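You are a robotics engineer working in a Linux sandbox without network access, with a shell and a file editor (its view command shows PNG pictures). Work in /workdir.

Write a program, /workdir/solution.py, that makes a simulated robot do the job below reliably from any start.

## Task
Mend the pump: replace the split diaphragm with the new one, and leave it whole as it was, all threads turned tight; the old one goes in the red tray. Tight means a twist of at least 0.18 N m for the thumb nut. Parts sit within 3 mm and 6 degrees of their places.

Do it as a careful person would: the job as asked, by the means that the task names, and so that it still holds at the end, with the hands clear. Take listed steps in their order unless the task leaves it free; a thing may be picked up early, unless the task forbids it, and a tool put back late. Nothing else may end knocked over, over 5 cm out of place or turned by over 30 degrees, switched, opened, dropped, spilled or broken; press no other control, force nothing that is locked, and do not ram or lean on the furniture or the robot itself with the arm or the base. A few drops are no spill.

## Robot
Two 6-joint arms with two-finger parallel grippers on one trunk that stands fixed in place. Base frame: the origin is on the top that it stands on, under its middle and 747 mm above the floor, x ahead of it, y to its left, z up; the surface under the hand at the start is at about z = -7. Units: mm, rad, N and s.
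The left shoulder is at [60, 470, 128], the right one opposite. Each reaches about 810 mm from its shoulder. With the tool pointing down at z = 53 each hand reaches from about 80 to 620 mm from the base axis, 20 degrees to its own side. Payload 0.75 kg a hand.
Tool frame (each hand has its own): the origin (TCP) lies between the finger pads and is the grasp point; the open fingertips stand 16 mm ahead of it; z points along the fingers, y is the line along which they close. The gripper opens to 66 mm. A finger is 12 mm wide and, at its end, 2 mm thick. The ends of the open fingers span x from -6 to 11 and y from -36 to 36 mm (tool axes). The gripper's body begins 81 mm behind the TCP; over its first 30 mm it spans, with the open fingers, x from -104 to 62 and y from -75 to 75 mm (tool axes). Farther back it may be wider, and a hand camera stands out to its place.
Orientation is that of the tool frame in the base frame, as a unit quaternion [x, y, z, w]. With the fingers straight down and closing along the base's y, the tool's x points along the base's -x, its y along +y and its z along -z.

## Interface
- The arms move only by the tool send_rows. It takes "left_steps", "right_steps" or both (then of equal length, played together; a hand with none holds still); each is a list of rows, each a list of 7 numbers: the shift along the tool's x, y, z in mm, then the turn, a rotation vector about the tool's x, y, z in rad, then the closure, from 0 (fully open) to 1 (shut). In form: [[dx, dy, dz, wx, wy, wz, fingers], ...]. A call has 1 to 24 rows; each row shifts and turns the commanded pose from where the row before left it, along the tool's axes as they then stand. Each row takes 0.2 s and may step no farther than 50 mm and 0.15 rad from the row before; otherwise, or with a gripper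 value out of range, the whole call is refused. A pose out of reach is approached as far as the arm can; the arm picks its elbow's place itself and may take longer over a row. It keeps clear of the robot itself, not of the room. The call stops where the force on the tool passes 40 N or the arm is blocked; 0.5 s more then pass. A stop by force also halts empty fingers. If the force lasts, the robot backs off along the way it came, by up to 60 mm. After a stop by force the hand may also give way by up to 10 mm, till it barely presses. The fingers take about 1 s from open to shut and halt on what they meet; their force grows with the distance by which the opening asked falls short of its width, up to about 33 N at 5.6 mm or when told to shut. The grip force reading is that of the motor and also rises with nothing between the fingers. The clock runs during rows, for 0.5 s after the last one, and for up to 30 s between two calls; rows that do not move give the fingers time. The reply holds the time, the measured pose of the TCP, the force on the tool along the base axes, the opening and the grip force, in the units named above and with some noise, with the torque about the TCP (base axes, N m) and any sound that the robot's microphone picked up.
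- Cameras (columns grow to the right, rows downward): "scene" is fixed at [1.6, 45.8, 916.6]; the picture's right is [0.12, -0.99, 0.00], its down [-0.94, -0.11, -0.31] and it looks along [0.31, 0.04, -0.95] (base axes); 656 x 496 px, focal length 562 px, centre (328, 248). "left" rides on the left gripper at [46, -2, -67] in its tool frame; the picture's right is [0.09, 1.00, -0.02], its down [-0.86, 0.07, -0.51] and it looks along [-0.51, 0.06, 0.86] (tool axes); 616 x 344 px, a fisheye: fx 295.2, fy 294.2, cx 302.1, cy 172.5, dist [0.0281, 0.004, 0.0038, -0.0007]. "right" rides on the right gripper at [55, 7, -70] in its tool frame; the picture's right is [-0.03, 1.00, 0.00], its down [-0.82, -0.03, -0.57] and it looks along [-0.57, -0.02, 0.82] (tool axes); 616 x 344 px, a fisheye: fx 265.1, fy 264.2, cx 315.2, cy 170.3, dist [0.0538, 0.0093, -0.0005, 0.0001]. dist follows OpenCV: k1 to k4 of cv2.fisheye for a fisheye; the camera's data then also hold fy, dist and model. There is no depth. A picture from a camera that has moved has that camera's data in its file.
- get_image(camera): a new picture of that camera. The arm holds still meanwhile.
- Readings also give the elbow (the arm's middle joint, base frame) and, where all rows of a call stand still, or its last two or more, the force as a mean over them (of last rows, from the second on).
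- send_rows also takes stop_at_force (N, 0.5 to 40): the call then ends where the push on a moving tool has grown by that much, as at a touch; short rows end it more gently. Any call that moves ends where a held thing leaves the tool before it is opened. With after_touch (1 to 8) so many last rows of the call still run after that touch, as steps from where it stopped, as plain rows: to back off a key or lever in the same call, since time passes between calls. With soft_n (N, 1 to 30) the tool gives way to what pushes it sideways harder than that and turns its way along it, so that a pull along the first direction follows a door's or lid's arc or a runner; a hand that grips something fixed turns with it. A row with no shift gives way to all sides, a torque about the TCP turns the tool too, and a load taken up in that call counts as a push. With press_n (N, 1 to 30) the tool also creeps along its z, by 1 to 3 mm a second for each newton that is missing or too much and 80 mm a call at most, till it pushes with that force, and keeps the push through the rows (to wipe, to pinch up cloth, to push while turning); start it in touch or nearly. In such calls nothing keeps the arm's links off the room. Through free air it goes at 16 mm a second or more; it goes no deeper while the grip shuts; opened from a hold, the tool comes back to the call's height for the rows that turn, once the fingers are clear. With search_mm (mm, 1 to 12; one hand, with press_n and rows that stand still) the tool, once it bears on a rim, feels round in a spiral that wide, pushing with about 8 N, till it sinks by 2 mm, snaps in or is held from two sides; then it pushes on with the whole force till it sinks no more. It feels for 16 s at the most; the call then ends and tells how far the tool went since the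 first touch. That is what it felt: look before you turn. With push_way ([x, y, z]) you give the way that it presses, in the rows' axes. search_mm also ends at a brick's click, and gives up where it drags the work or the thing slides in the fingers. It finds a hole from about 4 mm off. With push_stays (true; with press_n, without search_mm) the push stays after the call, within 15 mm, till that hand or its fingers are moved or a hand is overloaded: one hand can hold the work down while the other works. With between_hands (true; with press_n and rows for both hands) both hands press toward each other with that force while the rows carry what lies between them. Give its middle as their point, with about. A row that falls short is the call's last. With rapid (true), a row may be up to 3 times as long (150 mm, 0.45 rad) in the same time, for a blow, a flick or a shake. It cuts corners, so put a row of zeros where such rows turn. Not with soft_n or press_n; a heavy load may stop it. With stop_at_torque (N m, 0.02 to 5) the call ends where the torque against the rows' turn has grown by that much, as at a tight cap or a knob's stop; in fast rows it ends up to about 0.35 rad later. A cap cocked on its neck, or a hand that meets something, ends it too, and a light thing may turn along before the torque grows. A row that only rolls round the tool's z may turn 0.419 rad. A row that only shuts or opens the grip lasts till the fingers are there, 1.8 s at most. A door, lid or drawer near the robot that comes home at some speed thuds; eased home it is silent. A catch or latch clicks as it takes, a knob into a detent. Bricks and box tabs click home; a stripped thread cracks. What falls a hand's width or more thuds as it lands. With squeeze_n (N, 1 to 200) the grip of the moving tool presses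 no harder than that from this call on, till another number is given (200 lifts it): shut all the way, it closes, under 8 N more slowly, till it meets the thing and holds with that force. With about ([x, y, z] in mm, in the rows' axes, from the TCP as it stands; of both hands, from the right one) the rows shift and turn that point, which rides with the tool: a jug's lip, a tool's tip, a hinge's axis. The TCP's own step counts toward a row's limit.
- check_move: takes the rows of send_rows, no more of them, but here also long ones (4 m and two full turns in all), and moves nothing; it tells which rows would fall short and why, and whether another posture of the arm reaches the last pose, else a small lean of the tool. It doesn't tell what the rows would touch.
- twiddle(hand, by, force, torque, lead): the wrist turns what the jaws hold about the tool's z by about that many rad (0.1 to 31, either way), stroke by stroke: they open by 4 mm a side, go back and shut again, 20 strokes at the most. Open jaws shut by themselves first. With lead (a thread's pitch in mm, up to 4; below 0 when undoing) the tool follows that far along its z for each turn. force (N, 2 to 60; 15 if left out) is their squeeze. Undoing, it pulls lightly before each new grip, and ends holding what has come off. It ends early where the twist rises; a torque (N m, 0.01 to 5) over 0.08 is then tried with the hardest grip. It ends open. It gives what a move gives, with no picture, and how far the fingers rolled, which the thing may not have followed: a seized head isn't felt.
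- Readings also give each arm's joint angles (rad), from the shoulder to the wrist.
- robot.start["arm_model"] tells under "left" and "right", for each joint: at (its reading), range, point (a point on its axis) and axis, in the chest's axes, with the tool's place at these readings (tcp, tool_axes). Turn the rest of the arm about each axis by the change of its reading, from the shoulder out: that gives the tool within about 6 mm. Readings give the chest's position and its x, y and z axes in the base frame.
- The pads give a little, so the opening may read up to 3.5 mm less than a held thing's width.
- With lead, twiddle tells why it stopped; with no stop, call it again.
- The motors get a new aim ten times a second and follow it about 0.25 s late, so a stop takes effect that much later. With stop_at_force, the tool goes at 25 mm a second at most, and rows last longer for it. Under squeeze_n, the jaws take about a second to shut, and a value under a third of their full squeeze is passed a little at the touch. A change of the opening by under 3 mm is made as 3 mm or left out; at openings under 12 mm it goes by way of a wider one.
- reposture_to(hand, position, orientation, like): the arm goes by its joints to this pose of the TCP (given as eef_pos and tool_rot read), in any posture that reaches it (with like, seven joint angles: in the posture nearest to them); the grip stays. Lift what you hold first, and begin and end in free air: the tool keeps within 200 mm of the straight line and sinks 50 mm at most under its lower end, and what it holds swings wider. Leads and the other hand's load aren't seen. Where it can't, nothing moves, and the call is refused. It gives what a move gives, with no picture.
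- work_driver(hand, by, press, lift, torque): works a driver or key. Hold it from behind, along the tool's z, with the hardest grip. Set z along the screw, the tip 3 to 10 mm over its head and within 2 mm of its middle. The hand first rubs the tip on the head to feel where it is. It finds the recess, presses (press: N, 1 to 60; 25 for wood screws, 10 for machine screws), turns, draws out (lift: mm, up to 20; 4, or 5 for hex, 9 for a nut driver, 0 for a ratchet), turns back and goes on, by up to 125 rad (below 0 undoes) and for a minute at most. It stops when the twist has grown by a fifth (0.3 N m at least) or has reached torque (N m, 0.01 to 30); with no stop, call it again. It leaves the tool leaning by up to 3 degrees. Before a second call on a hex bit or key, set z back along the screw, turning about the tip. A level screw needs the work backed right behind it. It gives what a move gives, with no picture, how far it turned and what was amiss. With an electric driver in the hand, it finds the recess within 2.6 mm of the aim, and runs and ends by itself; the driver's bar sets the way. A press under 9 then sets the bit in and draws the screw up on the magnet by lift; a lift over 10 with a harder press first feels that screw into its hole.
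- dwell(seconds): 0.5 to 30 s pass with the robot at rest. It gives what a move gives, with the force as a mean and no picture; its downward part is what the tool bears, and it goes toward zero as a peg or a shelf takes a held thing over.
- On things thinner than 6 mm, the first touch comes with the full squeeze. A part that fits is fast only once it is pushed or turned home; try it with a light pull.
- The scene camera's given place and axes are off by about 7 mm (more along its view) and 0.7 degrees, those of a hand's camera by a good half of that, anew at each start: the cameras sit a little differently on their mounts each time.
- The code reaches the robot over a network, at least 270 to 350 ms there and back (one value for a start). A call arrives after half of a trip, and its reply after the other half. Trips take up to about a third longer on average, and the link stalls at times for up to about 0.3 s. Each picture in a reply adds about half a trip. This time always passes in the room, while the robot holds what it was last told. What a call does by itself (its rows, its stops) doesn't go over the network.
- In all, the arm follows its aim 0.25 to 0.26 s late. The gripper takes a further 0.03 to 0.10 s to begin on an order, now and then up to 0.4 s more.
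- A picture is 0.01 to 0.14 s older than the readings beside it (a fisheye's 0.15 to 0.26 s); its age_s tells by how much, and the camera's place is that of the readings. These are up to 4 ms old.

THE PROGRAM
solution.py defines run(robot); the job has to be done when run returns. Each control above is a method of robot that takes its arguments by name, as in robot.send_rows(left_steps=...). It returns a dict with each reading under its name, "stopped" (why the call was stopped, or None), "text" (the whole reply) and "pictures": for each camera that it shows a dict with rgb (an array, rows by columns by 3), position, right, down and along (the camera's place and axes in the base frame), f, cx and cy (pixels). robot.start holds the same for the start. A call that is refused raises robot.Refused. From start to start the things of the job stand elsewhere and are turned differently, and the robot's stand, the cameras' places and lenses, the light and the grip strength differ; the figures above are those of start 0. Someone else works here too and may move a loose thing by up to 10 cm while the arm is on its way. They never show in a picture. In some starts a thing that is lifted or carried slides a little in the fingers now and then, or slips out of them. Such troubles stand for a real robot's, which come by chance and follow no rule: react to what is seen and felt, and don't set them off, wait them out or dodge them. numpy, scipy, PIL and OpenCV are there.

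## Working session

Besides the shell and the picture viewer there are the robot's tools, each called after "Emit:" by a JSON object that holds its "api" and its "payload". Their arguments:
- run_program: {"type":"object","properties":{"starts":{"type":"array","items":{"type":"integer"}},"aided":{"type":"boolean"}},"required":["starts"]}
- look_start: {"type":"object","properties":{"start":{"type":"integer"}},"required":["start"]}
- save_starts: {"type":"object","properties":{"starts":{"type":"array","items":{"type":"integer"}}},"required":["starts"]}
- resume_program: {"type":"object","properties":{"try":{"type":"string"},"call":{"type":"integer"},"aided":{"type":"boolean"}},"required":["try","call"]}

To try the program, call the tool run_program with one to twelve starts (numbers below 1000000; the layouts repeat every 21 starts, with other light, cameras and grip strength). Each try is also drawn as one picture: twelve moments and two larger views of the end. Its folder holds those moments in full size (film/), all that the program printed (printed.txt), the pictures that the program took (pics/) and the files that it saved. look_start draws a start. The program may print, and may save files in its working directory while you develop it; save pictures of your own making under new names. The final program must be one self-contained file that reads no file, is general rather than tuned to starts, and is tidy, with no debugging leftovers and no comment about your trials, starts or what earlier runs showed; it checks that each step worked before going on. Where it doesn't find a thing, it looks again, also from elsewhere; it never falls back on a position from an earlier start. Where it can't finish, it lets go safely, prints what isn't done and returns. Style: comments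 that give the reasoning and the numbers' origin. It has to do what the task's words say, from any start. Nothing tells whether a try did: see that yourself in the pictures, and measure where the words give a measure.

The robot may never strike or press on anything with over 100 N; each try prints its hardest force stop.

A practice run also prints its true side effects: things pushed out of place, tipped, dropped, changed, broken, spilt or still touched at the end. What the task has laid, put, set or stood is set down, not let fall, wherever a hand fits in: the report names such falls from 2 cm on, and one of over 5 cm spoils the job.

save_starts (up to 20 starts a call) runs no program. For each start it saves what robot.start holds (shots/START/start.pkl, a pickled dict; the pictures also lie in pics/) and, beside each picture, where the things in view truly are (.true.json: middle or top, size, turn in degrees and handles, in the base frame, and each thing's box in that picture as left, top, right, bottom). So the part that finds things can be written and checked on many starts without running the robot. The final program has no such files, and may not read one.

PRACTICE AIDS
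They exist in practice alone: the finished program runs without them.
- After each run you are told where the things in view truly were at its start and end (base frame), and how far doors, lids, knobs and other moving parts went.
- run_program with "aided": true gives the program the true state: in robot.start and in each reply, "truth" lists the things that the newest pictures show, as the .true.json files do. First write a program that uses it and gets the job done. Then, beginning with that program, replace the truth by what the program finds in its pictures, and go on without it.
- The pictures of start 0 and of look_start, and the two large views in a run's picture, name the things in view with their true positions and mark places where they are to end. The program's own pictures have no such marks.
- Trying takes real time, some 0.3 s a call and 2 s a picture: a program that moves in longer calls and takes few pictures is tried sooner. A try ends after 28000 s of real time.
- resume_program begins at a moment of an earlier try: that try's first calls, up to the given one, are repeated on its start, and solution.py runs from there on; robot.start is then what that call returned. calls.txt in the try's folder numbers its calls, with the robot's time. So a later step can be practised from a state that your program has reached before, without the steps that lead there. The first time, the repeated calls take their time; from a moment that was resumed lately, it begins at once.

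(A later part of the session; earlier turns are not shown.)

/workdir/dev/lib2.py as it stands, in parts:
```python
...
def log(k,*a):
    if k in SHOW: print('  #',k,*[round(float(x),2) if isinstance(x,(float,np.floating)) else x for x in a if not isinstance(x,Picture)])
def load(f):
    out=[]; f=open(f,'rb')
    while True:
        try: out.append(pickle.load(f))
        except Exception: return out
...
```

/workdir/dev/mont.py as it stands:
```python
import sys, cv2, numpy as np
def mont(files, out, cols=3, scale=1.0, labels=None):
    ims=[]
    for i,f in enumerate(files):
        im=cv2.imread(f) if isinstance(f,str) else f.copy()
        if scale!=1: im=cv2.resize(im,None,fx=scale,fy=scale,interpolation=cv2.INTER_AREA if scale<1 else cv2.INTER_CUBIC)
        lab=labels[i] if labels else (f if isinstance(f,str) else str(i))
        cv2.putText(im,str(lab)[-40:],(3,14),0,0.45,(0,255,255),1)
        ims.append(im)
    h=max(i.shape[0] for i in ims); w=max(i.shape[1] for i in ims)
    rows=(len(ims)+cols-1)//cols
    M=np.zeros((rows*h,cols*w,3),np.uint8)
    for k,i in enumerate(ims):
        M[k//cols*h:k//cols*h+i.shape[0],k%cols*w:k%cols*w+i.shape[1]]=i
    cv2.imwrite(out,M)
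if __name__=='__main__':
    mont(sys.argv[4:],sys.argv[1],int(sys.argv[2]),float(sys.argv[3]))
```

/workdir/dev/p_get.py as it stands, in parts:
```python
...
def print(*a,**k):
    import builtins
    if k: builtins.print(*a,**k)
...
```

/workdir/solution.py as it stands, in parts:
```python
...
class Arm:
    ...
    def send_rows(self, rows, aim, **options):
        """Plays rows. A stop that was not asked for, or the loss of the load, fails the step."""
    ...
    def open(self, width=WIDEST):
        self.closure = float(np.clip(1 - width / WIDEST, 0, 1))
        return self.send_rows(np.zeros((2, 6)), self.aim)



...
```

View /workdir/view/a.jpg

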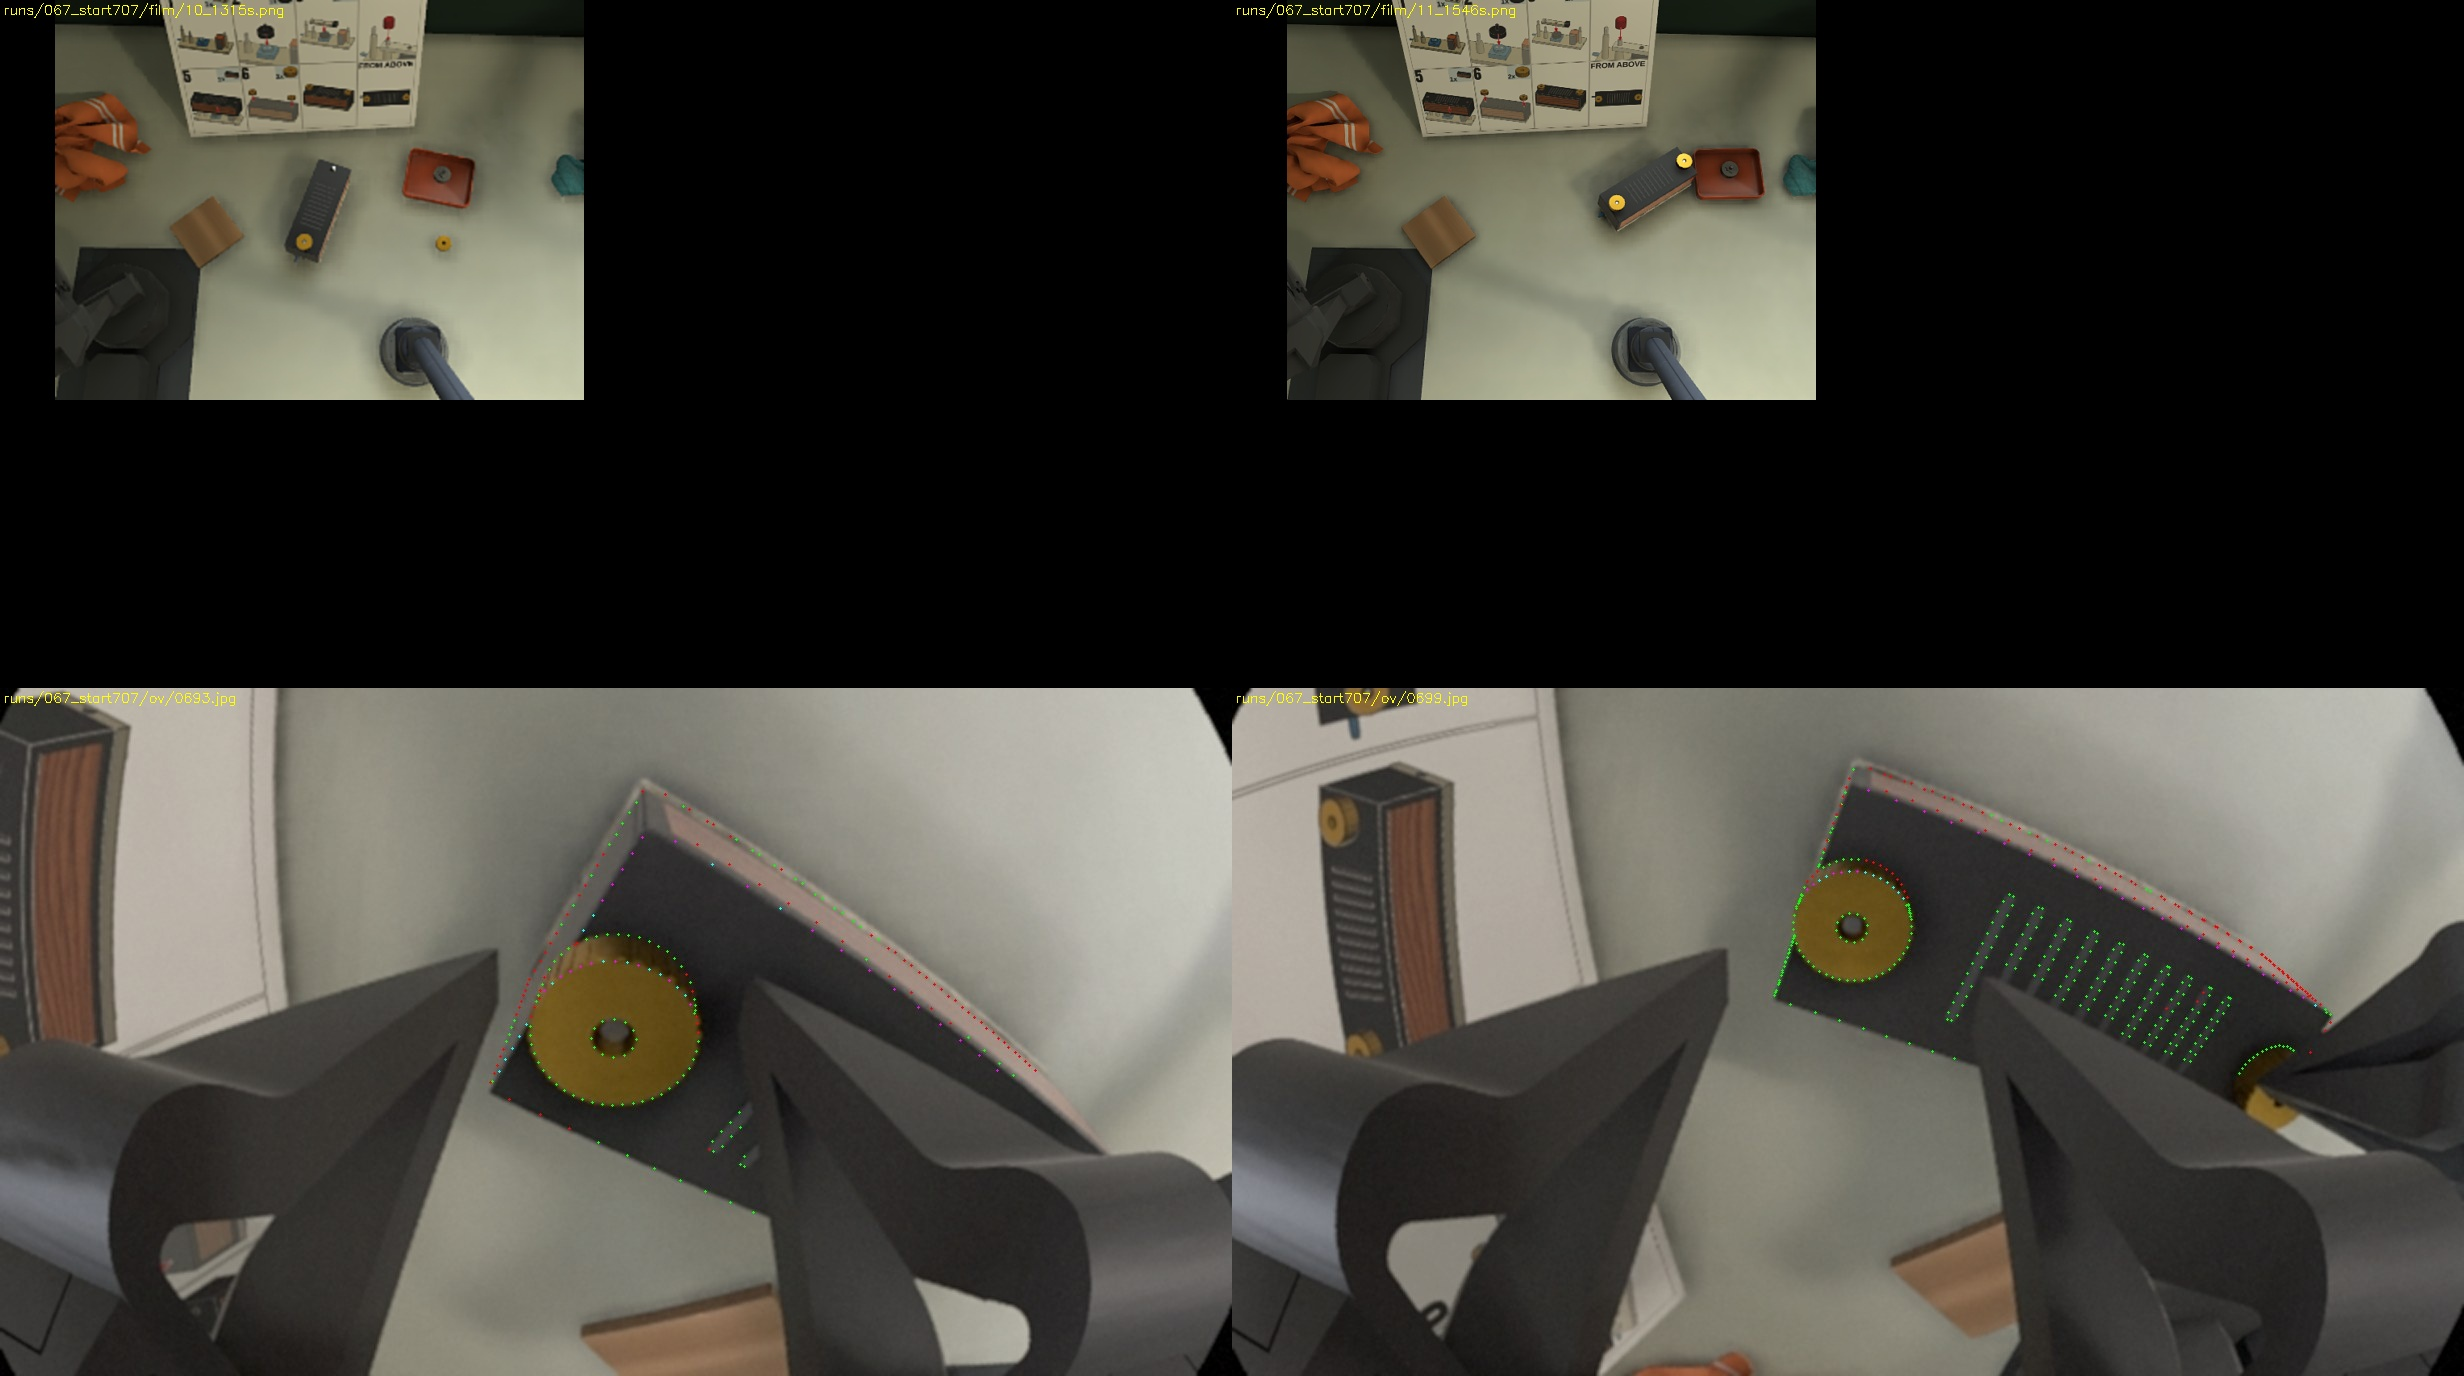

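```bash
cd /workdir && cat > /tmp/mk.py <<'E'
exec(open('/workdir/dev/lib2.py').read())
L=[x for x in load('/workdir/runs/067_start707/log.pkl') if x[0]=='send_rows' and x[2]['n']>=700]
calls=[kw for n,kw,r in L]
for n,kw,r in L: print(r['n'], list(kw), r['text'][-200:] if 'text' in r else '')
open('/workdir/solution.py','w').write('''
CALLS=%r
def run(robot):
    def show(tag):
        for cam in ("scene","right"):
            r=robot.get_image(camera=cam)
            if cam=="scene": print(tag, r["right_eef_pos"], r["right_contact_force"], [(t.get("name"),t.get("middle") or t.get("top")) for t in r.get("truth",[]) if "pump" in str(t.get("name")) or "base" in str(t.get("name"))][:3] if isinstance(r.get("truth"),list) else str(r.get("truth"))[:300])
    show("start")
    for i,kw in enumerate(CALLS):
        if i==3:
            for j in range(0,24,6):
                r=robot.send_rows(right_steps=kw["right_steps"][j:j+6]); print([l for l in r["text"].splitlines() if "heard" in l]); show((i,j))
        else:
            robot.send_rows(**kw); show(i)
''' % calls)
E
python3 /tmp/mk.py | cut -c1-200; grep -n "HOLDS" -B3 -A8 src/30_parts.py | head -50
```

```text
700 ['right_steps'] 
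right_elbow: [72.1, -238.2, 327.1]
right joints allow a turn about the tool's z of: [3.665, -2.269]
chest position: [-0.0, -0.0, 128.1]
chest axes: [[1.0, 0.0, 0.0], [0.0, 1.0, 0.0], [0.0, 0.0, 1.0]]
701 ['right_steps'] 
right_elbow: [62.1, -275.9, 364.9]
right joints allow a turn about the tool's z of: [3.665, -2.443]
chest position: [-0.0, -0.0, 128.1]
chest axes: [[1.0, 0.0, 0.0], [0.0, 1.0, 0.0], [0.0, 0.0, 1.0]]
702 ['left_steps'] ]
right_elbow: [62.1, -275.9, 364.9]
left joints allow a turn about the tool's z of: [2.967, -2.967]
chest position: [-0.0, -0.0, 128.1]
chest axes: [[1.0, 0.0, 0.0], [0.0, 1.0, 0.0], [0.0, 0.0, 1.0]]
703 ['right_steps'] : [98.0, -428.9, 429.1]
right joints allow a turn about the tool's z of: [2.618, -3.316]
chest position: [-0.0, -0.0, 128.1]
chest axes: [[1.0, 0.0, 0.0], [0.0, 1.0, 0.0], [0.0, 0.0, 1.0]]
heard: thud
704 ['right_steps'] 
right_elbow: [18.1, -446.9, 430.1]
right joints allow a turn about the tool's z of: [2.967, -2.967]
chest position: [-0.0, -0.0, 128.1]
chest axes: [[1.0, 0.0, 0.0], [0.0, 1.0, 0.0], [0.0, 0.0, 1.0]]
```

Emit:
{"api": "resume_program", "payload": {"try": "067_start707", "call": 699, "aided": true}}

```text
start 707: the program crashed; ended at 1527 s after 1 calls; force stops 0; side effects: ap nut is still touched; picture: runs/068_start707/film.png
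truly, at the start (base frame, mm): air pump middle [226.0, 153.0, 36.0], turned -14.0 degrees; pump cover middle [232.0, 151.0, 37.0], turned -14.0 degrees; new diaphragm middle [317.0, 283.0, 11.0], turned 115.0 degrees; thumb nut middle [165.0, 169.0, 70.0], turned 167.0 degrees; thumb nut middle [299.0, 134.0, 70.0], turned 175.0 degrees; scrap top [301.0, -56.0, 4.0], turned -102.0 degrees; red tray middle [301.0, -56.0, 10.0], turned -102.0 degrees; air pump leaflet middle [491.0, 198.0, 133.0], turned -86.0 degrees; orange towel middle [343.0, 593.0, 21.0], its own corners [[250.0, 604.0, 1.0], [290.0, 513.0, 1.0], [357.0, 473.0, 3.0], [437.0, 666.0, 1.0]], 23% lying open; spares board middle [198.0, 357.0, 4.0], turned -141.0 degrees; teal t-shirt middle [316.0, -387.0, 35.0], its own corners (two of the hem, then the upper outer ends) [[339.0, -448.0, 1.0], [293.0, -396.0, 1.0], [329.0, -282.0, 1.0], [355.0, -364.0, 1.0]], the middle of its top edge [338.0, -372.0, 77.0], 17% lying open
truly, at the end (base frame, mm): air pump middle [224.0, 160.0, 37.0], turned -16.0 degrees; pump cover middle [229.0, 160.0, 37.0], turned -16.0 degrees; thumb nut middle [163.0, 178.0, 69.0], turned -63.0 degrees; thumb nut middle [296.0, 139.0, 69.0], turned 138.0 degrees; split diaphragm middle [310.0, -63.0, 15.0], turned 14.0 degrees; scrap top [302.0, -56.0, 4.0], turned -102.0 degrees; air pump leaflet middle [491.0, 198.0, 133.0], turned -86.0 degrees; spares board middle [198.0, 357.0, 4.0], turned -141.0 degrees; red tray middle [302.0, -56.0, 10.0], turned -102.0 degrees
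Traceback (most recent call last):
  File "solution.py", line 8, in run
    show("start")
    ~~~~^^^^^^^^^
  File "solution.py", line 7, in show
    if cam=="scene": print(tag, r["right_eef_pos"], r["right_contact_force"], [(t.get("name"),t.get("middle") or t.get("top")) for t in r.get("truth",[]) if "pump" in str(t.get("name")) or "base" in str(t.get("name"))][:3] if isinstance(r.get("truth"),list) else str(r.get("truth"))[:300])
                                ~^^^^^^^^^^^^^^^^^
KeyError: 'right_eef_pos'
```

```bash
cd /workdir && sed -i 's/r\["right_eef_pos"\], r\["right_contact_force"\], //' solution.py && tail -12 solution.py | cut -c1-200
```

```text
def run(robot):
    def show(tag):
        for cam in ("scene","right"):
            r=robot.get_image(camera=cam)
            if cam=="scene": print(tag, [(t.get("name"),t.get("middle") or t.get("top")) for t in r.get("truth",[]) if "pump" in str(t.get("name")) or "base" in str(t.get("name"))][:3] if isinstance(r
    show("start")
    for i,kw in enumerate(CALLS):
        if i==3:
            for j in range(0,24,6):
                r=robot.send_rows(right_steps=kw["right_steps"][j:j+6]); print([l for l in r["text"].splitlines() if "heard" in l]); show((i,j))
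        else:
            robot.send_rows(**kw); show(i)
```

Emit:
{"api": "resume_program", "payload": {"try": "067_start707", "call": 699, "aided": true}}

```text
start 707: the program ran to its end; ended at 1557 s after 26 calls; force stops 0; side effects: ap scrap was pushed out of place; picture: runs/069_start707/film.png
truly, at the start (base frame, mm): air pump middle [226.0, 153.0, 36.0], turned -14.0 degrees; pump cover middle [232.0, 151.0, 37.0], turned -14.0 degrees; new diaphragm middle [317.0, 283.0, 11.0], turned 115.0 degrees; thumb nut middle [165.0, 169.0, 70.0], turned 167.0 degrees; thumb nut middle [299.0, 134.0, 70.0], turned 175.0 degrees; scrap top [301.0, -56.0, 4.0], turned -102.0 degrees; red tray middle [301.0, -56.0, 10.0], turned -102.0 degrees; air pump leaflet middle [491.0, 198.0, 133.0], turned -86.0 degrees; orange towel middle [343.0, 593.0, 21.0], its own corners [[250.0, 604.0, 1.0], [290.0, 513.0, 1.0], [357.0, 473.0, 3.0], [437.0, 666.0, 1.0]], 23% lying open; spares board middle [198.0, 357.0, 4.0], turned -141.0 degrees; teal t-shirt middle [316.0, -387.0, 35.0], its own corners (two of the hem, then the upper outer ends) [[339.0, -448.0, 1.0], [293.0, -396.0, 1.0], [329.0, -282.0, 1.0], [355.0, -364.0, 1.0]], the middle of its top edge [338.0, -372.0, 77.0], 17% lying open
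truly, at the end (base frame, mm): air pump middle [267.0, 4.0, 36.0], turned -54.0 degrees; pump cover middle [271.0, 1.0, 37.0], turned -54.0 degrees; thumb nut middle [230.0, 56.0, 69.0], turned -102.0 degrees; thumb nut middle [311.0, -57.0, 69.0], turned 99.0 degrees; split diaphragm middle [319.0, -162.0, 15.0], turned 23.0 degrees; scrap top [310.0, -156.0, 4.0], turned -92.0 degrees; orange towel middle [343.0, 593.0, 21.0], its own corners [[250.0, 604.0, 1.0], [290.0, 513.0, 1.0], [357.0, 473.0, 3.0], [437.0, 666.0, 1.0]], 23% lying open; teal t-shirt middle [316.0, -387.0, 35.0], its own corners (two of the hem, then the upper outer ends) [[339.0, -448.0, 1.0], [293.0, -396.0, 1.0], [329.0, -282.0, 1.0], [355.0, -364.0, 1.0]], the middle of its top edge [338.0, -372.0, 77.0], 17% lying open; spares board middle [198.0, 357.0, 4.0], turned -141.0 degrees; temple leaflet middle [290.0, -943.0, 133.0], turned -91.0 degrees; sponge filter leaflet middle [495.0, -947.0, 133.0], turned -91.0 degrees
start [('air pump', None), ('pump cover', None), ('air pump leaflet', None)]
0 [('air pump', None), ('pump cover', None), ('air pump leaflet', None)]
1 [('air pump', None), ('pump cover', None), ('air pump leaflet', None)]
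2 [('air pump', None), ('pump cover', None), ('air pump leaflet', None)]
[]
(3, 0) [('air pump', None), ('pump cover', None), ('air pump leaflet', None)]
[]
(3, 6) [('air pump', None), ('pump cover', None), ('air pump leaflet', None)]
[]
(3, 12) [('air pump', None), ('pump cover', None), ('air pump leaflet', None)]
[]
(3, 18) [('air pump', None), ('pump cover', None)]
4 [('air pump', None), ('pump cover', None)]
```

```bash
cd /workdir && ls runs/069_start707/pics/*.png | tail -20 | xargs -n1 basename | tr '\n' ' '; python3 dev/mont.py view/a.jpg 4 0.75 $(ls runs/069_start707/pics/*.png | grep -v 000_ | head -14)
```

```text
760_left.png 761_scene.png 762_right.png 764_scene.png 765_right.png 767_scene.png 768_right.png 770_scene.png 771_right.png 773_scene.png 774_right.png 776_scene.png 777_right.png 779_scene.png 780_right.png 782_scene.png 783_right.png 785_scene.png 786_right.png 
```

View /workdir/view/a.jpg

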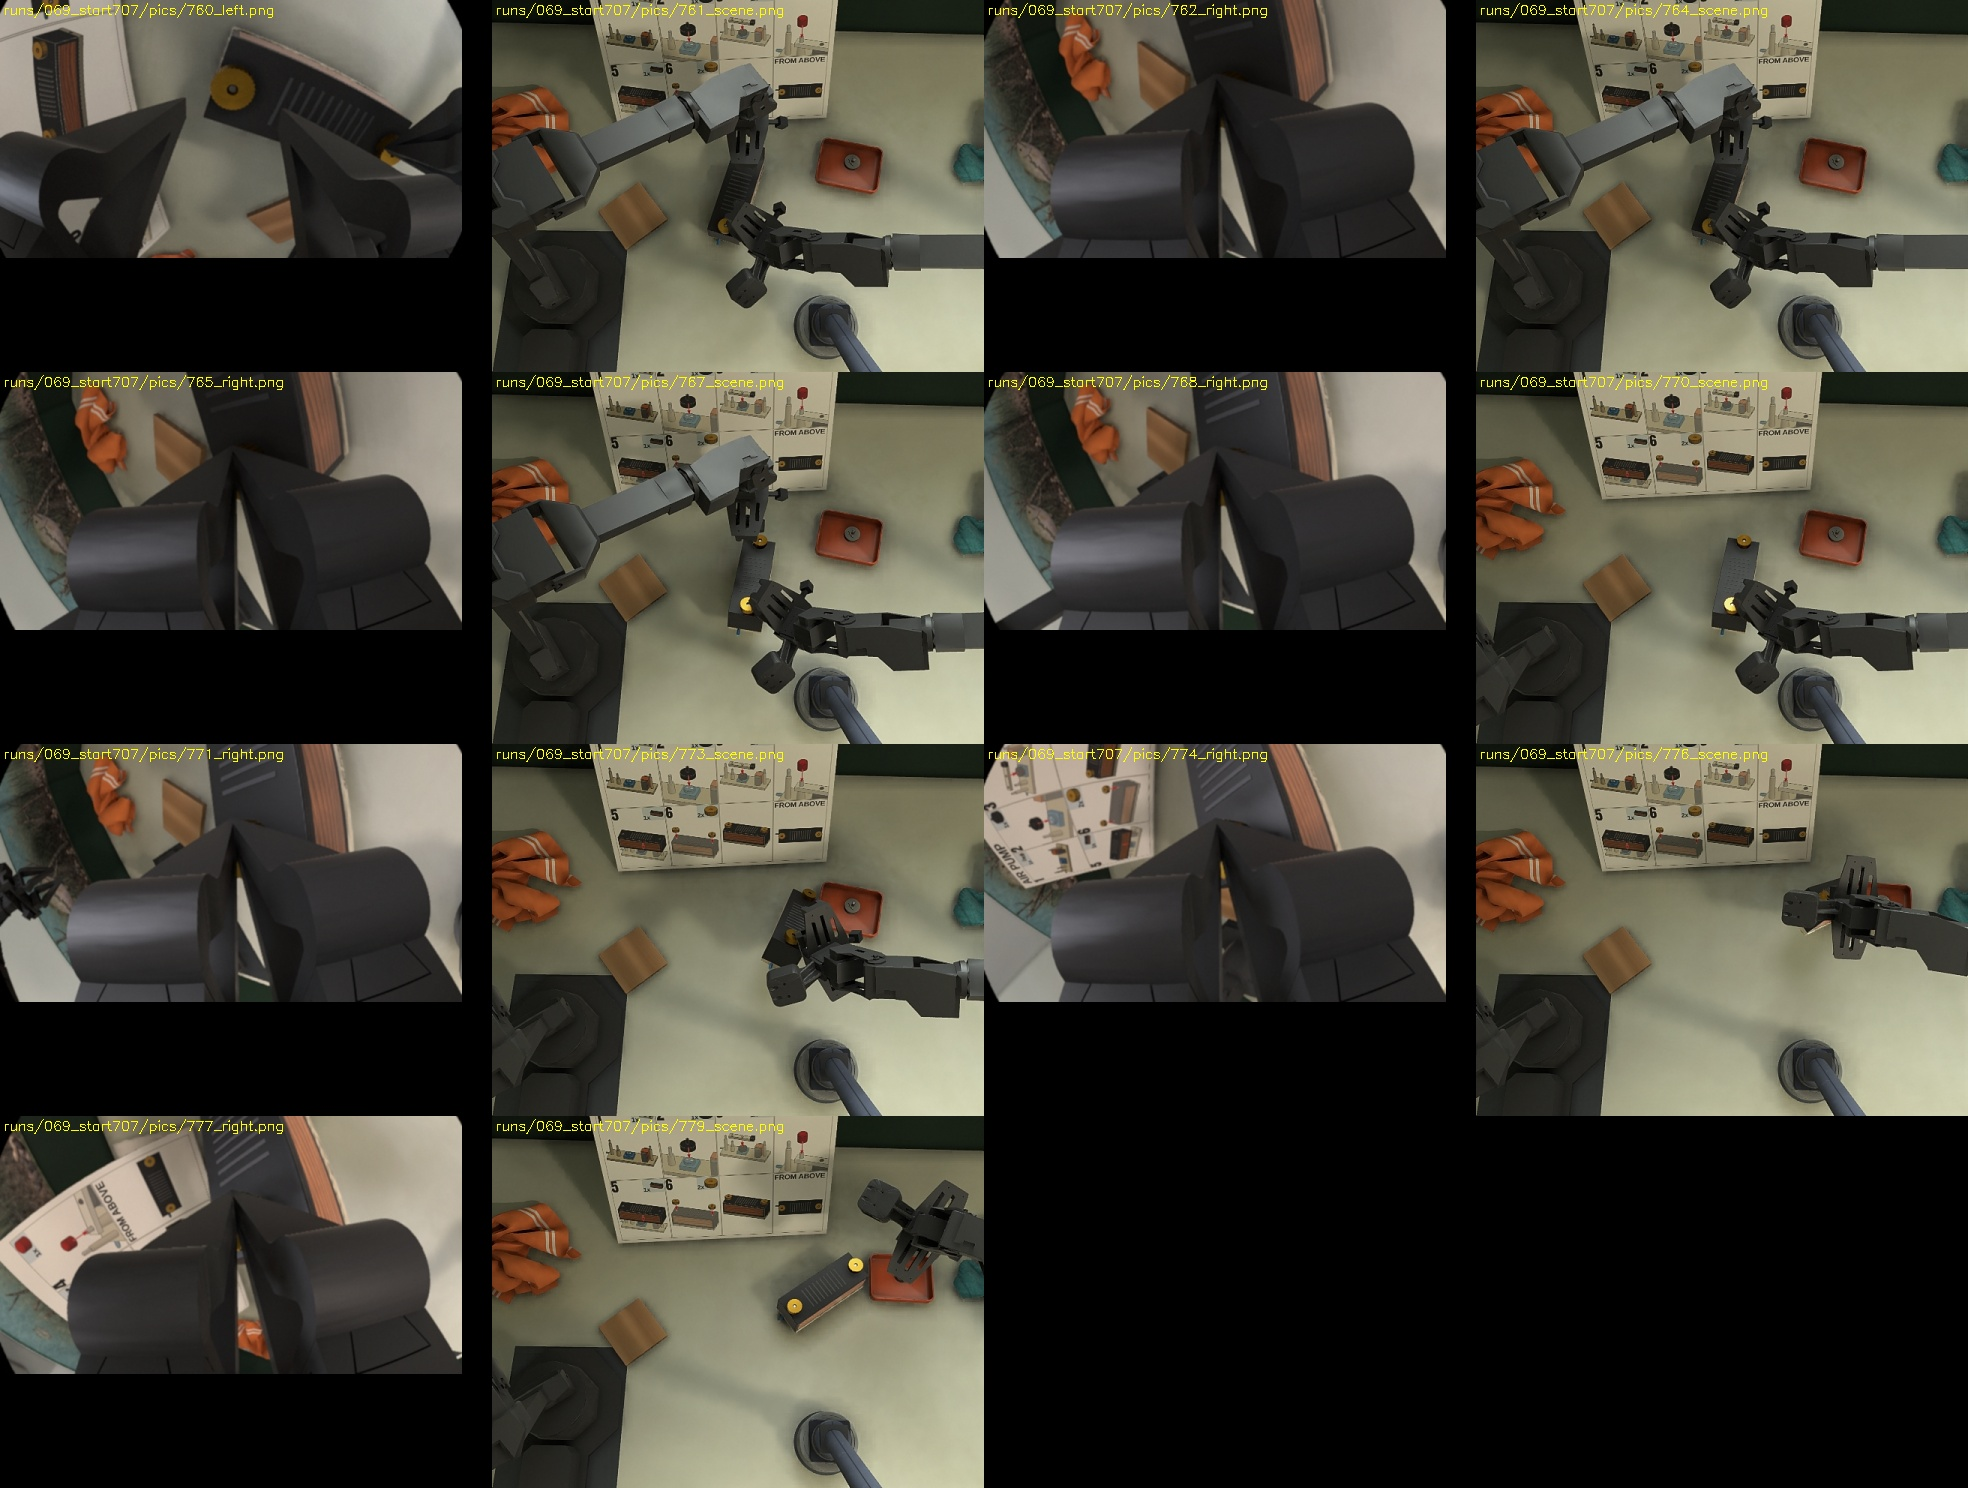

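```bash
cd /workdir && grep -n "^HOLDS" -B8 -A10 src/70_job.py; for r in 064 065 066 067; do cat runs/${r}_*/out.txt; done | grep "# team" | grep nut | sed -E 's/.*team ([a-z]+ nut).*\[ *([-0-9.]+) +([-0-9.]+) +([-0-9.]+) *\].*/\1 \2 \3 \4/' | awk '{printf "%s %s x=%d z=%s\n",$1,$2,int($3/15+($3>0?0.5:-0.5))*15,($5>67)?"nut":"roof"}' | sort | uniq -c; grep -n '"near nut"\|def nut\|^NUT' -A1 src/30_parts.py | head -40
```

```text
6-FREE = 0.15                        # N m as read: friction in the wrist alone makes up to 0.1
7-FIRM = 0.24                        # the 0.18 asked, and that friction's usual 0.06
8-TIGHT = 0.33                       # what is aimed at; the pads slip at about 0.4, which spares the thread
9-HOVER = 2.5                        # mm over its entry at which a part is lined up
10-# Where a part is tried next if it does not go in; the narrowest fit forgives 0.6 mm.
11-PROBES = [(0, 0), *circle(0.9, 5), *circle(1.7, 6)]
12-# Where the other hand's fingertips can hold the pump down meanwhile, always within its feet: on the
13-# other nut, the roof, the deck, or the lever where that is borne from below.
14:HOLDS = {**{name: [(-np.sign(stud) * x, y, ROOF + z)
15-                   for x, y, z in ((60, 0, 13), (56, 12, 0), (56, -12, 0), (42, 0, 0))]
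16-            for name, stud in STUDS.items()},
17-         "keeper": [(-21, 0, 42), (0, 0, 42)],
18-         "old diaphragm": [(x, y, DECK) for x in (-33, 24) for y in (-12, -5, 5, 12)] + [(43, 0, 48.9)]}
19-
20-
21-def excess(a, b):
22-    return np.maximum(a - b, 0)
23-
24-
     26 far nut x=-45 z=roof
    141 far nut x=-60 z=nut
     84 far nut x=-60 z=roof
     29 near nut x=45 z=roof
    147 near nut x=60 z=nut
     88 near nut x=60 z=roof
7:STUDS = {"near nut": -STUD_X, "far nut": STUD_X}
8-
--
12:NUT = Shape([disc(0, 0, 12.55, 3, 13, "brass"), disc(0, 0, 7.5, 0, 3, "brass"),
13-             disc(0, 0, 3.3, 12.9, 13.05, "hole"), disc(0, 0, 3.3, -0.06, -0.05, "hole")])
```

```bash
cd /workdir && sed -n 372,720p src/70_job.py | grep -v "#DEV"
```

```text
            yaws = np.radians([-60, -75, -45, -20, -90, -160])
            if self.taken_from is None:
                self.taken_from = self.world.pose("pump")
            self.carry_pump(self.free_places("pump", 45, between_arms, yaws), tasks)

    def get_ready(self):
        outside = (*STUDS, "cover")
        self.make_room([*((name, gone) for name in STUDS for gone in ((), set(STUDS) - {name})),
                        ("keeper", outside), ("old diaphragm", (*outside, "keeper", "lever"))])
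        for hand in self.hands:
            self.calibrate(hand)
        self.find("new diaphragm")

    def put_back(self):
        """Returns the pump to where it stood, or as near as a hand can, if it had to be carried off."""
        if self.taken_from is not None:
            shifts = [(0, 0), *circle(-22, 8)]            # well within the 5 cm and 30 degrees allowed
            self.carry_pump([at(*self.taken_from[:2, 3] + shift, self.world.table, heading(self.taken_from) + turn)
                             for turn in (0, -0.22, 0.22) for shift in shifts], [])

    # ------------------------------------------------------------ the nuts

    def strokes(self, hand, name, way):
        """Grips a nut again and again, the wrist wound back; yields the grip and the room to turn."""
        world, gone, unseen = self.world, 0.0, None
        while gone < 2 * np.pi * (THREAD / PITCH + 5):    # five turns to spare
            hand.open(hand.opening_for(name))
            hand.roll(-way * hand.free_roll(-way))
            stroke = hand.free_roll(way)
            if stroke < 0.7:
                raise Failed(f"there is no room to turn the {name}")
            if unseen is None or unseen > np.pi:
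                world.thread(name, world.raised(name) + way * (unseen or 0) / (2 * np.pi) * PITCH, 1.2)
                hand.watch(name)
                world.thread(name, world.raised(name), 0.7)
                unseen = 0.0
            grasp = at(yaw=heading(inv(hand.grip(name)))) @ self.grasps(name)[0]
            hand.settle(world.pose(name) @ grasp, 1.6)
            yield hand.take_hold(name, grasp), stroke
            gone, unseen = gone + stroke, unseen + stroke
        raise Failed(f"the {name} does not get to the end of its thread")

    def turn(self, hand, angle, torque):
        """Turns a nut until it resists with some torque; tells whether it did."""
        stopped = hand.roll(angle, speed=0.24, stop_at_torque=torque)["stopped"]
        if stopped:                                       # a stop ends the other hand's push too
            hand.other.press(HOLD_DOWN)
        return bool(stopped)

    def unscrew(self, hand, name):
        """Turns a nut off its thread, and on by the 1.5 mm that its height may be misjudged. Returns the grip."""
        to_go = None
        for grip, stroke in self.strokes(hand, name, 1):
            raised = self.world.raised(name)
            if to_go is None or raised < THREAD - 2:      # higher up, the picture can't tell if it is off
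                to_go = 2 * np.pi * (excess(THREAD, raised) + 1.5) / PITCH
            to_go -= stroke
            if raised < THREAD - 2:
                hand.roll(stroke)
            elif self.turn(hand, stroke, 0.1):            # one that binds at the thread's end is not forced
                return grip
            if to_go < 0:
                return grip

    def tighten(self, hand, name):
        """Runs a nut down and pulls it tight in small steps. Returns the greatest twist."""
        peaks, seated = [], False
        for _, stroke in self.strokes(hand, name, -1):
            if not seated:
                seated = self.turn(hand, -stroke, 0.08) or hand.twist > FREE
                continue
            peak = 0.0
            for _ in range(6):                            # slipping any longer, the nut works out of the pads
                if peak < TIGHT:
                    hand.roll(-0.1, speed=0.05)
                    peak = max(peak, hand.twist)
            seated = peak > FREE
            if seated:
                peaks.append(peak)
            if peak >= TIGHT or len(peaks) == 4:          # each new grip slips at another twist
                return max(peaks)

    # ------------------------------------------------------------ taking off and putting on

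    def fitter(self, name):
        return self.nearest(self.world.seat(name)[:3, 3])

    def take_off(self, name):
        world = self.world
        if name in HOLDS and name in world.on("pump"):
            hand, grasp = self.hold_for(name)
            grip = self.unscrew(hand, name) if name in STUDS else hand.take_hold(name, grasp)
            self.stubborn.add(name)
            hand.lift(name, grip)
            self.end_hold(hand.other)
            if name != "old diaphragm":
                hand.set_down(self.parking(name, {hand, self.fitter(name)}))
        elif world.distance(world.points(name), set(world.all_of("pump")) - {name}).min() < 25:
            # It sits loose in the pump, or has fallen where it is in the way.
            if not self.park(name, self.fitter(name)) and name in world.on("pump"):
                raise Failed(f"no hand can get at the {name}")

    def look_inside(self):
        """Only with the cover off does it show which end of the pump is which."""
        world, hand = self.world, self.fitter("lever")
        hand.open()

        def turn_round():
            for name in ("pump", "cover"):
                world.lay(name, world.pose(name) @ at(yaw=np.pi), 2)

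        def share(picture, turn):
            memory = world.remember()
            if turn:
                turn_round()
            found = sum(world.see(picture, name) for name in ("pump", "keeper", "lever"))
            world.recall(memory)
            return found

        for picture in hand.views(carry(world.pose("pump"), [0, 0, DECK]), (220, 200, 240)):
            lead = share(picture, True) - share(picture, False)
            if lead > 0.6:
                turn_round()
                if self.taken_from is not None:
                    self.taken_from = self.taken_from @ at(yaw=np.pi)
            if abs(lead) > 0.6:
                return
        world.lost.add("pump")
        raise Failed("the pump's works are not to be seen")

    def throw_out(self, name):
        world = self.world
        self.find("tray")
        places = [world.pose("tray") @ at(x, y, 4) for x in (0, -18, 18) for y in (0, -10, 10)]
        hand = next((hand for hand in self.hands if hand.load), None)
        if hand and hand.choose_place(places) is None:
            hand.set_down(self.parking(name, self.hands))
        if not (hand and hand.load):
            hand = self.nearest(places[0][:3, 3])
            self.fetch(hand, name, places[0])
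        hand.other.rest()
        hand.set_down(places, "tray")
        self.find("tray")
        self.find_lost()
        if (abs(inv(world.pose("tray")) @ world.pose(name))[:2, 3] > (45, 35)).any():
            raise Failed(f"the {name} has missed the tray")

    def line_up(self, hand, name, yaw, offset):
        """Brings the load to hover just over its pins, by what the camera shows of both."""
        world, part = self.world, PARTS[name]
        entry = at(*np.r_[part.seat[:2], part.entry] * world.size + [*offset, 0], yaw)
        for tries in (2, 3, 3, 3):
            q = hand.joints_for(world.pose("pump") @ entry @ inv(hand.grip(name)))
            q = q - HOVER * hand.downward(q)
            holes = carry(hand.grip(name), np.outer(part.holes, [world.size, 0, 0]))
            if tries > 2 and hand.is_at(q, holes, 0.6):
                return
            hand.home_in(q, holes, 0.5, tries)
            picture = hand.look()
            hand.check_load(picture)
            if name != "cover":                           # that hides the pump
                world.recognise(picture, "pump", enough=0.55)

    def insert(self, hand, name):
        """Gets the load started on its pins."""
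        world, part = self.world, PARTS[name]
        yaws = ALL_ROUND if part.is_round else np.zeros(1)
        poses = turned(world.seat(name), yaws) @ inv(hand.grip(name))
        rating = hand.rate(poses, hand.opening_for(name), ())
        if name in STUDS:                                 # start where the wrist has most of a turn left
            rating = np.where(rating > -np.inf, -abs(hand.solve(poses)[0] @ hand.rolling - 2.5), rating)
        else:                                             # the camera sees most looking along the pump
            rating += 2 * np.cos(yaws)
        if rating.max() == -np.inf:
            raise Failed(f"the {hand.side} hand can't bring the {name} to its place")
        yaw = yaws[rating.argmax()]

        def over(height):
            return world.pose("pump") @ at(*np.r_[part.seat[:2], height] * world.size, yaw) @ inv(hand.grip(name))

        def come_over():
            hand.go(hand.within_reach(over(STUD_TOP + MARGIN)))
            picture, was = hand.look(), world.seat(name)
            hand.check_load(picture)
            seen = name != "cover" and world.recognise(picture, "pump", enough=0.55)
            return seen and np.linalg.norm((world.seat(name) - was)[:3, 3]) < 10

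        if name == "cover" or not come_over():            # the load hides the pump, or that has been moved
            self.find("pump", enough=0.55)
            come_over()
        hand.move(over(part.entry + 8), step=8)
        for offset in PROBES:
            self.line_up(hand, name, yaw, offset)
            hand.sink(world.size * (world.in_pump(name)[2] - part.entry) + 5)
            if name in STUDS and world.in_pump(name)[2] > part.entry - 2.5:
                hand.press(3)                             # turning under a light push, it finds the stud
                hand.roll(-3.0, speed=0.24)
                hand.press(0)
            if world.in_pump(name)[2] < part.entry - (1.2 if name in PUSH_FITS else 2.5):
                return over
            hand.sink(-8)
            hand.move(over(part.entry + 8))
            world.loosen("pump", shift=0.4, turn=0.003)
        world.lost.add("pump")
        raise Failed(f"the {name} does not go over its pins")

    def let_go(self, hand, name):
        self.world.loosen("pump", shift=1.5, turn=0.015)
        hand.press(0)
        hand.open(hand.opening_for(name))
        hand.back_off(60)

    def bring(self, name):
        """Fetches a part and starts it on its pins."""
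        hand = self.fitter(name)
        hand.other.rest()
        if name == "cover" or name in STUDS:              # these hide their studs, so look beforehand
            hand.open()
            for x in STUDS.values() if name == "cover" else [STUDS[name]]:
                for picture in hand.views(carry(self.world.pose("pump"), [0.7 * x, 0, ROOF]), (140, 140), (0, 0.3)):
                    if self.world.recognise(picture, "pump") and name in STUDS:
                        self.world.see(picture, "pump")
        self.fetch(hand, name, self.world.seat(name))
        return hand, self.insert(hand, name)

    def slide_on(self, name):
        hand, over = self.bring(name)
        hand.move(over(PARTS[name].seat[2] + 1), step=3, learn=0)
        hand.touch_down(self.world.in_pump(name)[2] - PARTS[name].seat[2])
        if self.world.in_pump(name)[2] > PARTS[name].seat[2] + 2.5:
            raise Failed(f"the {name} does not go all the way down")
        self.world.put(name, "pump", at(*PARTS[name].seat), shift=0.5, turn=0.008)
        self.let_go(hand, name)

    def snap_on(self, name):
        world = self.world

        def pushed_home(hand, forces):
            for force in forces:
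                if "snap" not in hand.heard:
                    hand.press(force)
            return "snap" in hand.heard

        hand = self.fitter(name)
        hand.heard = ""
        if name not in world.on("pump"):
            hand, _ = self.bring(name)
            grip = hand.grip(name)
            world.put(name, "pump", at(*PARTS[name].seat), shift=0.1)
            world.loosen("pump", shift=3, turn=0.02)      # the push may drag it along
            if not pushed_home(hand, (5, 10, 15)):
                world.recognise(hand.look(), "pump", enough=0.55)
                if np.hypot(*(hand.pose @ grip - world.seat(name))[:2, 3]) > (8 if name == "keeper" else 4):
                    world.put(name, hand.side, grip, shift=(1, 0.3), lift=1, tilt=(0, 0.05))
                    raise Failed(f"the {name} has skidded off its seat")
            self.let_go(hand, name)
        if "snap" not in hand.heard:
            # The pads slide before a tight one snaps, so the tips push on its top, astride any stem.
            top, width = (13.5, 0) if name == "keeper" else (10.4, 13)
            grasps = at(z=top + 10 - PARTS[name].tips) @ self.grasps(name)
            hand.reach_for(name, grasps[hand.rate(world.pose(name) @ grasps, width, [name]).argmax()], width)
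            hand.touch_down(8)
            snapped = pushed_home(hand, (10, 18, 22, 26))
            proud = (carry(hand.pose, [0, 0, TIP]) - world.pose(name)[:3, 3])[2] - top * world.size
            hand.back_off(60)
            world.loosen("pump", shift=1.5, turn=0.015)
            if not snapped and not -2 < proud < 1.5:
                raise Failed(f"the {name} does not snap home")

    def screw_on(self, name):
        world = self.world
        if name not in world.on("pump"):
            hand, _ = self.bring(name)
            world.thread(name, THREAD, 1.0)
            self.let_go(hand, name)
        hand, _ = self.hold_for(name)                     # or the nut would take the light pump round
        twist = self.tighten(hand, name)
        hand.open(hand.opening_for(name))
        hand.back_off()
        world.thread(name, 0.5, 1.5)
        hand.watch(name)
        self.end_hold(hand.other)
        if twist < FIRM or world.raised(name) > 2:
            raise Failed(f"the {name} does not come tight")

    # ------------------------------------------------------------ the whole

    def steps(self):
        return [("find the things", self.survey),
                ("get both hands to the pump", self.get_ready),
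                *((f"take the {name} off", partial(self.take_off, name)) for name in (*STUDS, "cover")),
                ("look into the pump", self.look_inside),
                *((f"take the {name} out", partial(self.take_off, name))
                  for name in ("keeper", "lever", "old diaphragm")),
                ("put the old diaphragm in the tray", partial(self.throw_out, "old diaphragm")),
                ("fit the new diaphragm", partial(self.snap_on, "new diaphragm")),
                ("fit the lever", partial(self.slide_on, "lever")),
                ("fit the keeper", partial(self.snap_on, "keeper")),
                ("fit the cover", partial(self.slide_on, "cover")),
                *((f"screw the {name} tight", partial(self.screw_on, name)) for name in STUDS),
                ("put the pump back", self.put_back)]

    def free_hands(self):
        """After a mishap: lets go of what is fast, sets down what is loose, and draws back."""
        for hand in sorted(self.hands, key=lambda hand: hand.pressing):
            if hand.load:
                hand.draw_clear()
            elif not hand.is_resting:
                if hand.closure == 1 and hand.width > EMPTY:
                    hand.open(hand.width + PLAY)
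                hand.back_off(60)
        for hand in sorted(self.hands, key=lambda hand: bool(hand.load)):
            if hand.load:                                 # not just here, in case something lies below
                self.bare &= np.linalg.norm(GROUND - hand.pose[:2, 3], axis=2) > 30
                hand.set_down(self.parking(hand.load, [hand]))

    def attempt(self, step):
        """Does a step, starting it afresh after each mishap. Returns what stopped it, if anything."""
        troubles = []
        for hand in self.hands:
            hand.mishaps = ()
        while len(troubles) < 8 and all(troubles.count(trouble) < 5 for trouble in troubles):
            try:
                if troubles:
                    self.free_hands()
                self.find_lost()
                step()
                return None
            except (Failed, self.robot.Refused) as error:
                troubles.append(str(error))
                self.world.loosen("pump", shift=2.5, turn=0.02)
                if "nowhere" not in troubles[-1]:         # the step's part may be anywhere now
                    self.world.lost.update(getattr(step, "args", ()))
                for hand in self.hands:
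                    hand.mishaps += (hand.q,)
        return troubles[-1]

    def work(self, steps):
        for i, (title, step) in enumerate(steps):
            trouble = self.attempt(step)
```

```bash
cd /workdir && python3 - <<'E'
s=open('solution.py').read()
s=s[:s.index('def run')]+'''
def run(robot):
    def show(tag):
        for cam in ("left","right"): robot.get_image(camera=cam)
    robot.send_rows(**CALLS[0]); show(0)
    r=robot.send_rows(right_steps=[[0]*6+[0.8]]*2); print(r["right_grip_width"]); show(1)
    r=robot.send_rows(right_steps=[x[:6]+[0.8] for x in CALLS[1]["right_steps"]]); show(2)
'''
open('solution.py','w').write(s)
E
```

```text
(no output)
```

Emit:
{"api": "resume_program", "payload": {"try": "067_start707", "call": 699}}

```text
start 707: the program ran to its end; ended at 1535 s after 9 calls; force stops 0; side effects: none; picture: runs/070_start707/film.png
truly, at the start (base frame, mm): air pump middle [226.0, 153.0, 36.0], turned -14.0 degrees; pump cover middle [232.0, 151.0, 37.0], turned -14.0 degrees; new diaphragm middle [317.0, 283.0, 11.0], turned 115.0 degrees; thumb nut middle [165.0, 169.0, 70.0], turned 167.0 degrees; thumb nut middle [299.0, 134.0, 70.0], turned 175.0 degrees; scrap top [301.0, -56.0, 4.0], turned -102.0 degrees; red tray middle [301.0, -56.0, 10.0], turned -102.0 degrees; air pump leaflet middle [491.0, 198.0, 133.0], turned -86.0 degrees; orange towel middle [343.0, 593.0, 21.0], its own corners [[250.0, 604.0, 1.0], [290.0, 513.0, 1.0], [357.0, 473.0, 3.0], [437.0, 666.0, 1.0]], 23% lying open; spares board middle [198.0, 357.0, 4.0], turned -141.0 degrees; teal t-shirt middle [316.0, -387.0, 35.0], its own corners (two of the hem, then the upper outer ends) [[339.0, -448.0, 1.0], [293.0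, -396.0, 1.0], [329.0, -282.0, 1.0], [355.0, -364.0, 1.0]], the middle of its top edge [338.0, -372.0, 77.0], 17% lying open
truly, at the end (base frame, mm): air pump middle [224.0, 160.0, 36.0], turned -16.0 degrees; pump cover middle [229.0, 160.0, 37.0], turned -16.0 degrees; thumb nut middle [163.0, 178.0, 69.0], turned -63.0 degrees; thumb nut middle [296.0, 139.0, 69.0], turned 138.0 degrees; split diaphragm middle [310.0, -63.0, 15.0], turned 14.0 degrees; scrap top [302.0, -56.0, 4.0], turned -102.0 degrees; air pump leaflet middle [491.0, 198.0, 133.0], turned -86.0 degrees; red tray middle [302.0, -56.0, 10.0], turned -102.0 degrees; spares board middle [198.0, 357.0, 4.0], turned -141.0 degrees
12.7
```

```bash
cd /workdir && python3 dev/mont.py view/a.jpg 2 1 $(ls runs/070_start707/pics/*.png | tail -6)
```

```text
(no output)
```

View /workdir/view/a.jpg

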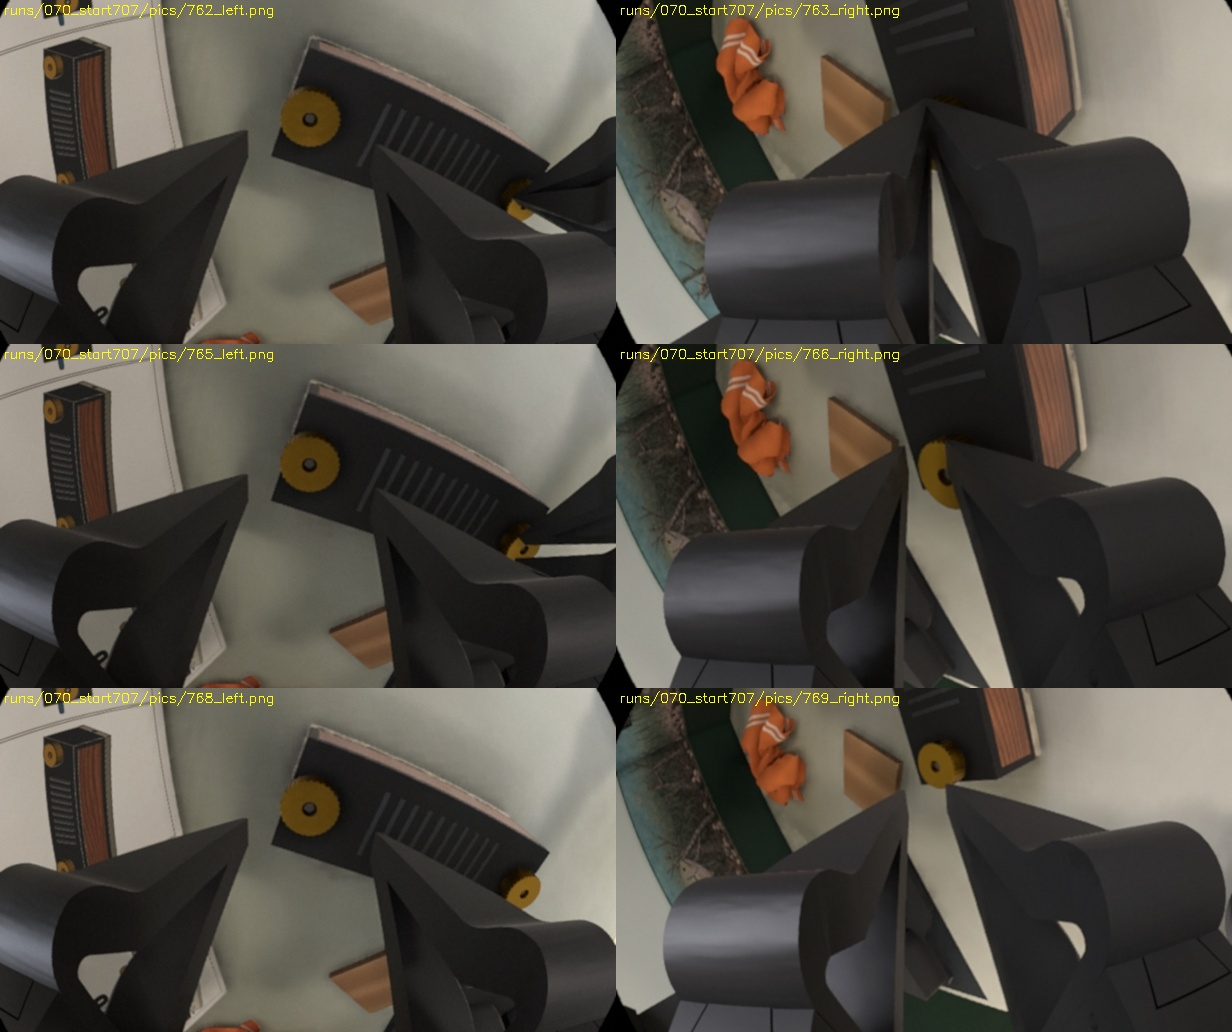

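```bash
cd /workdir && sed -i 's/\[0\.8\]/[0.94]/g; s/for cam in ("left","right"): robot.get_image(camera=cam)/pass/' solution.py
```

```text
(no output)
```

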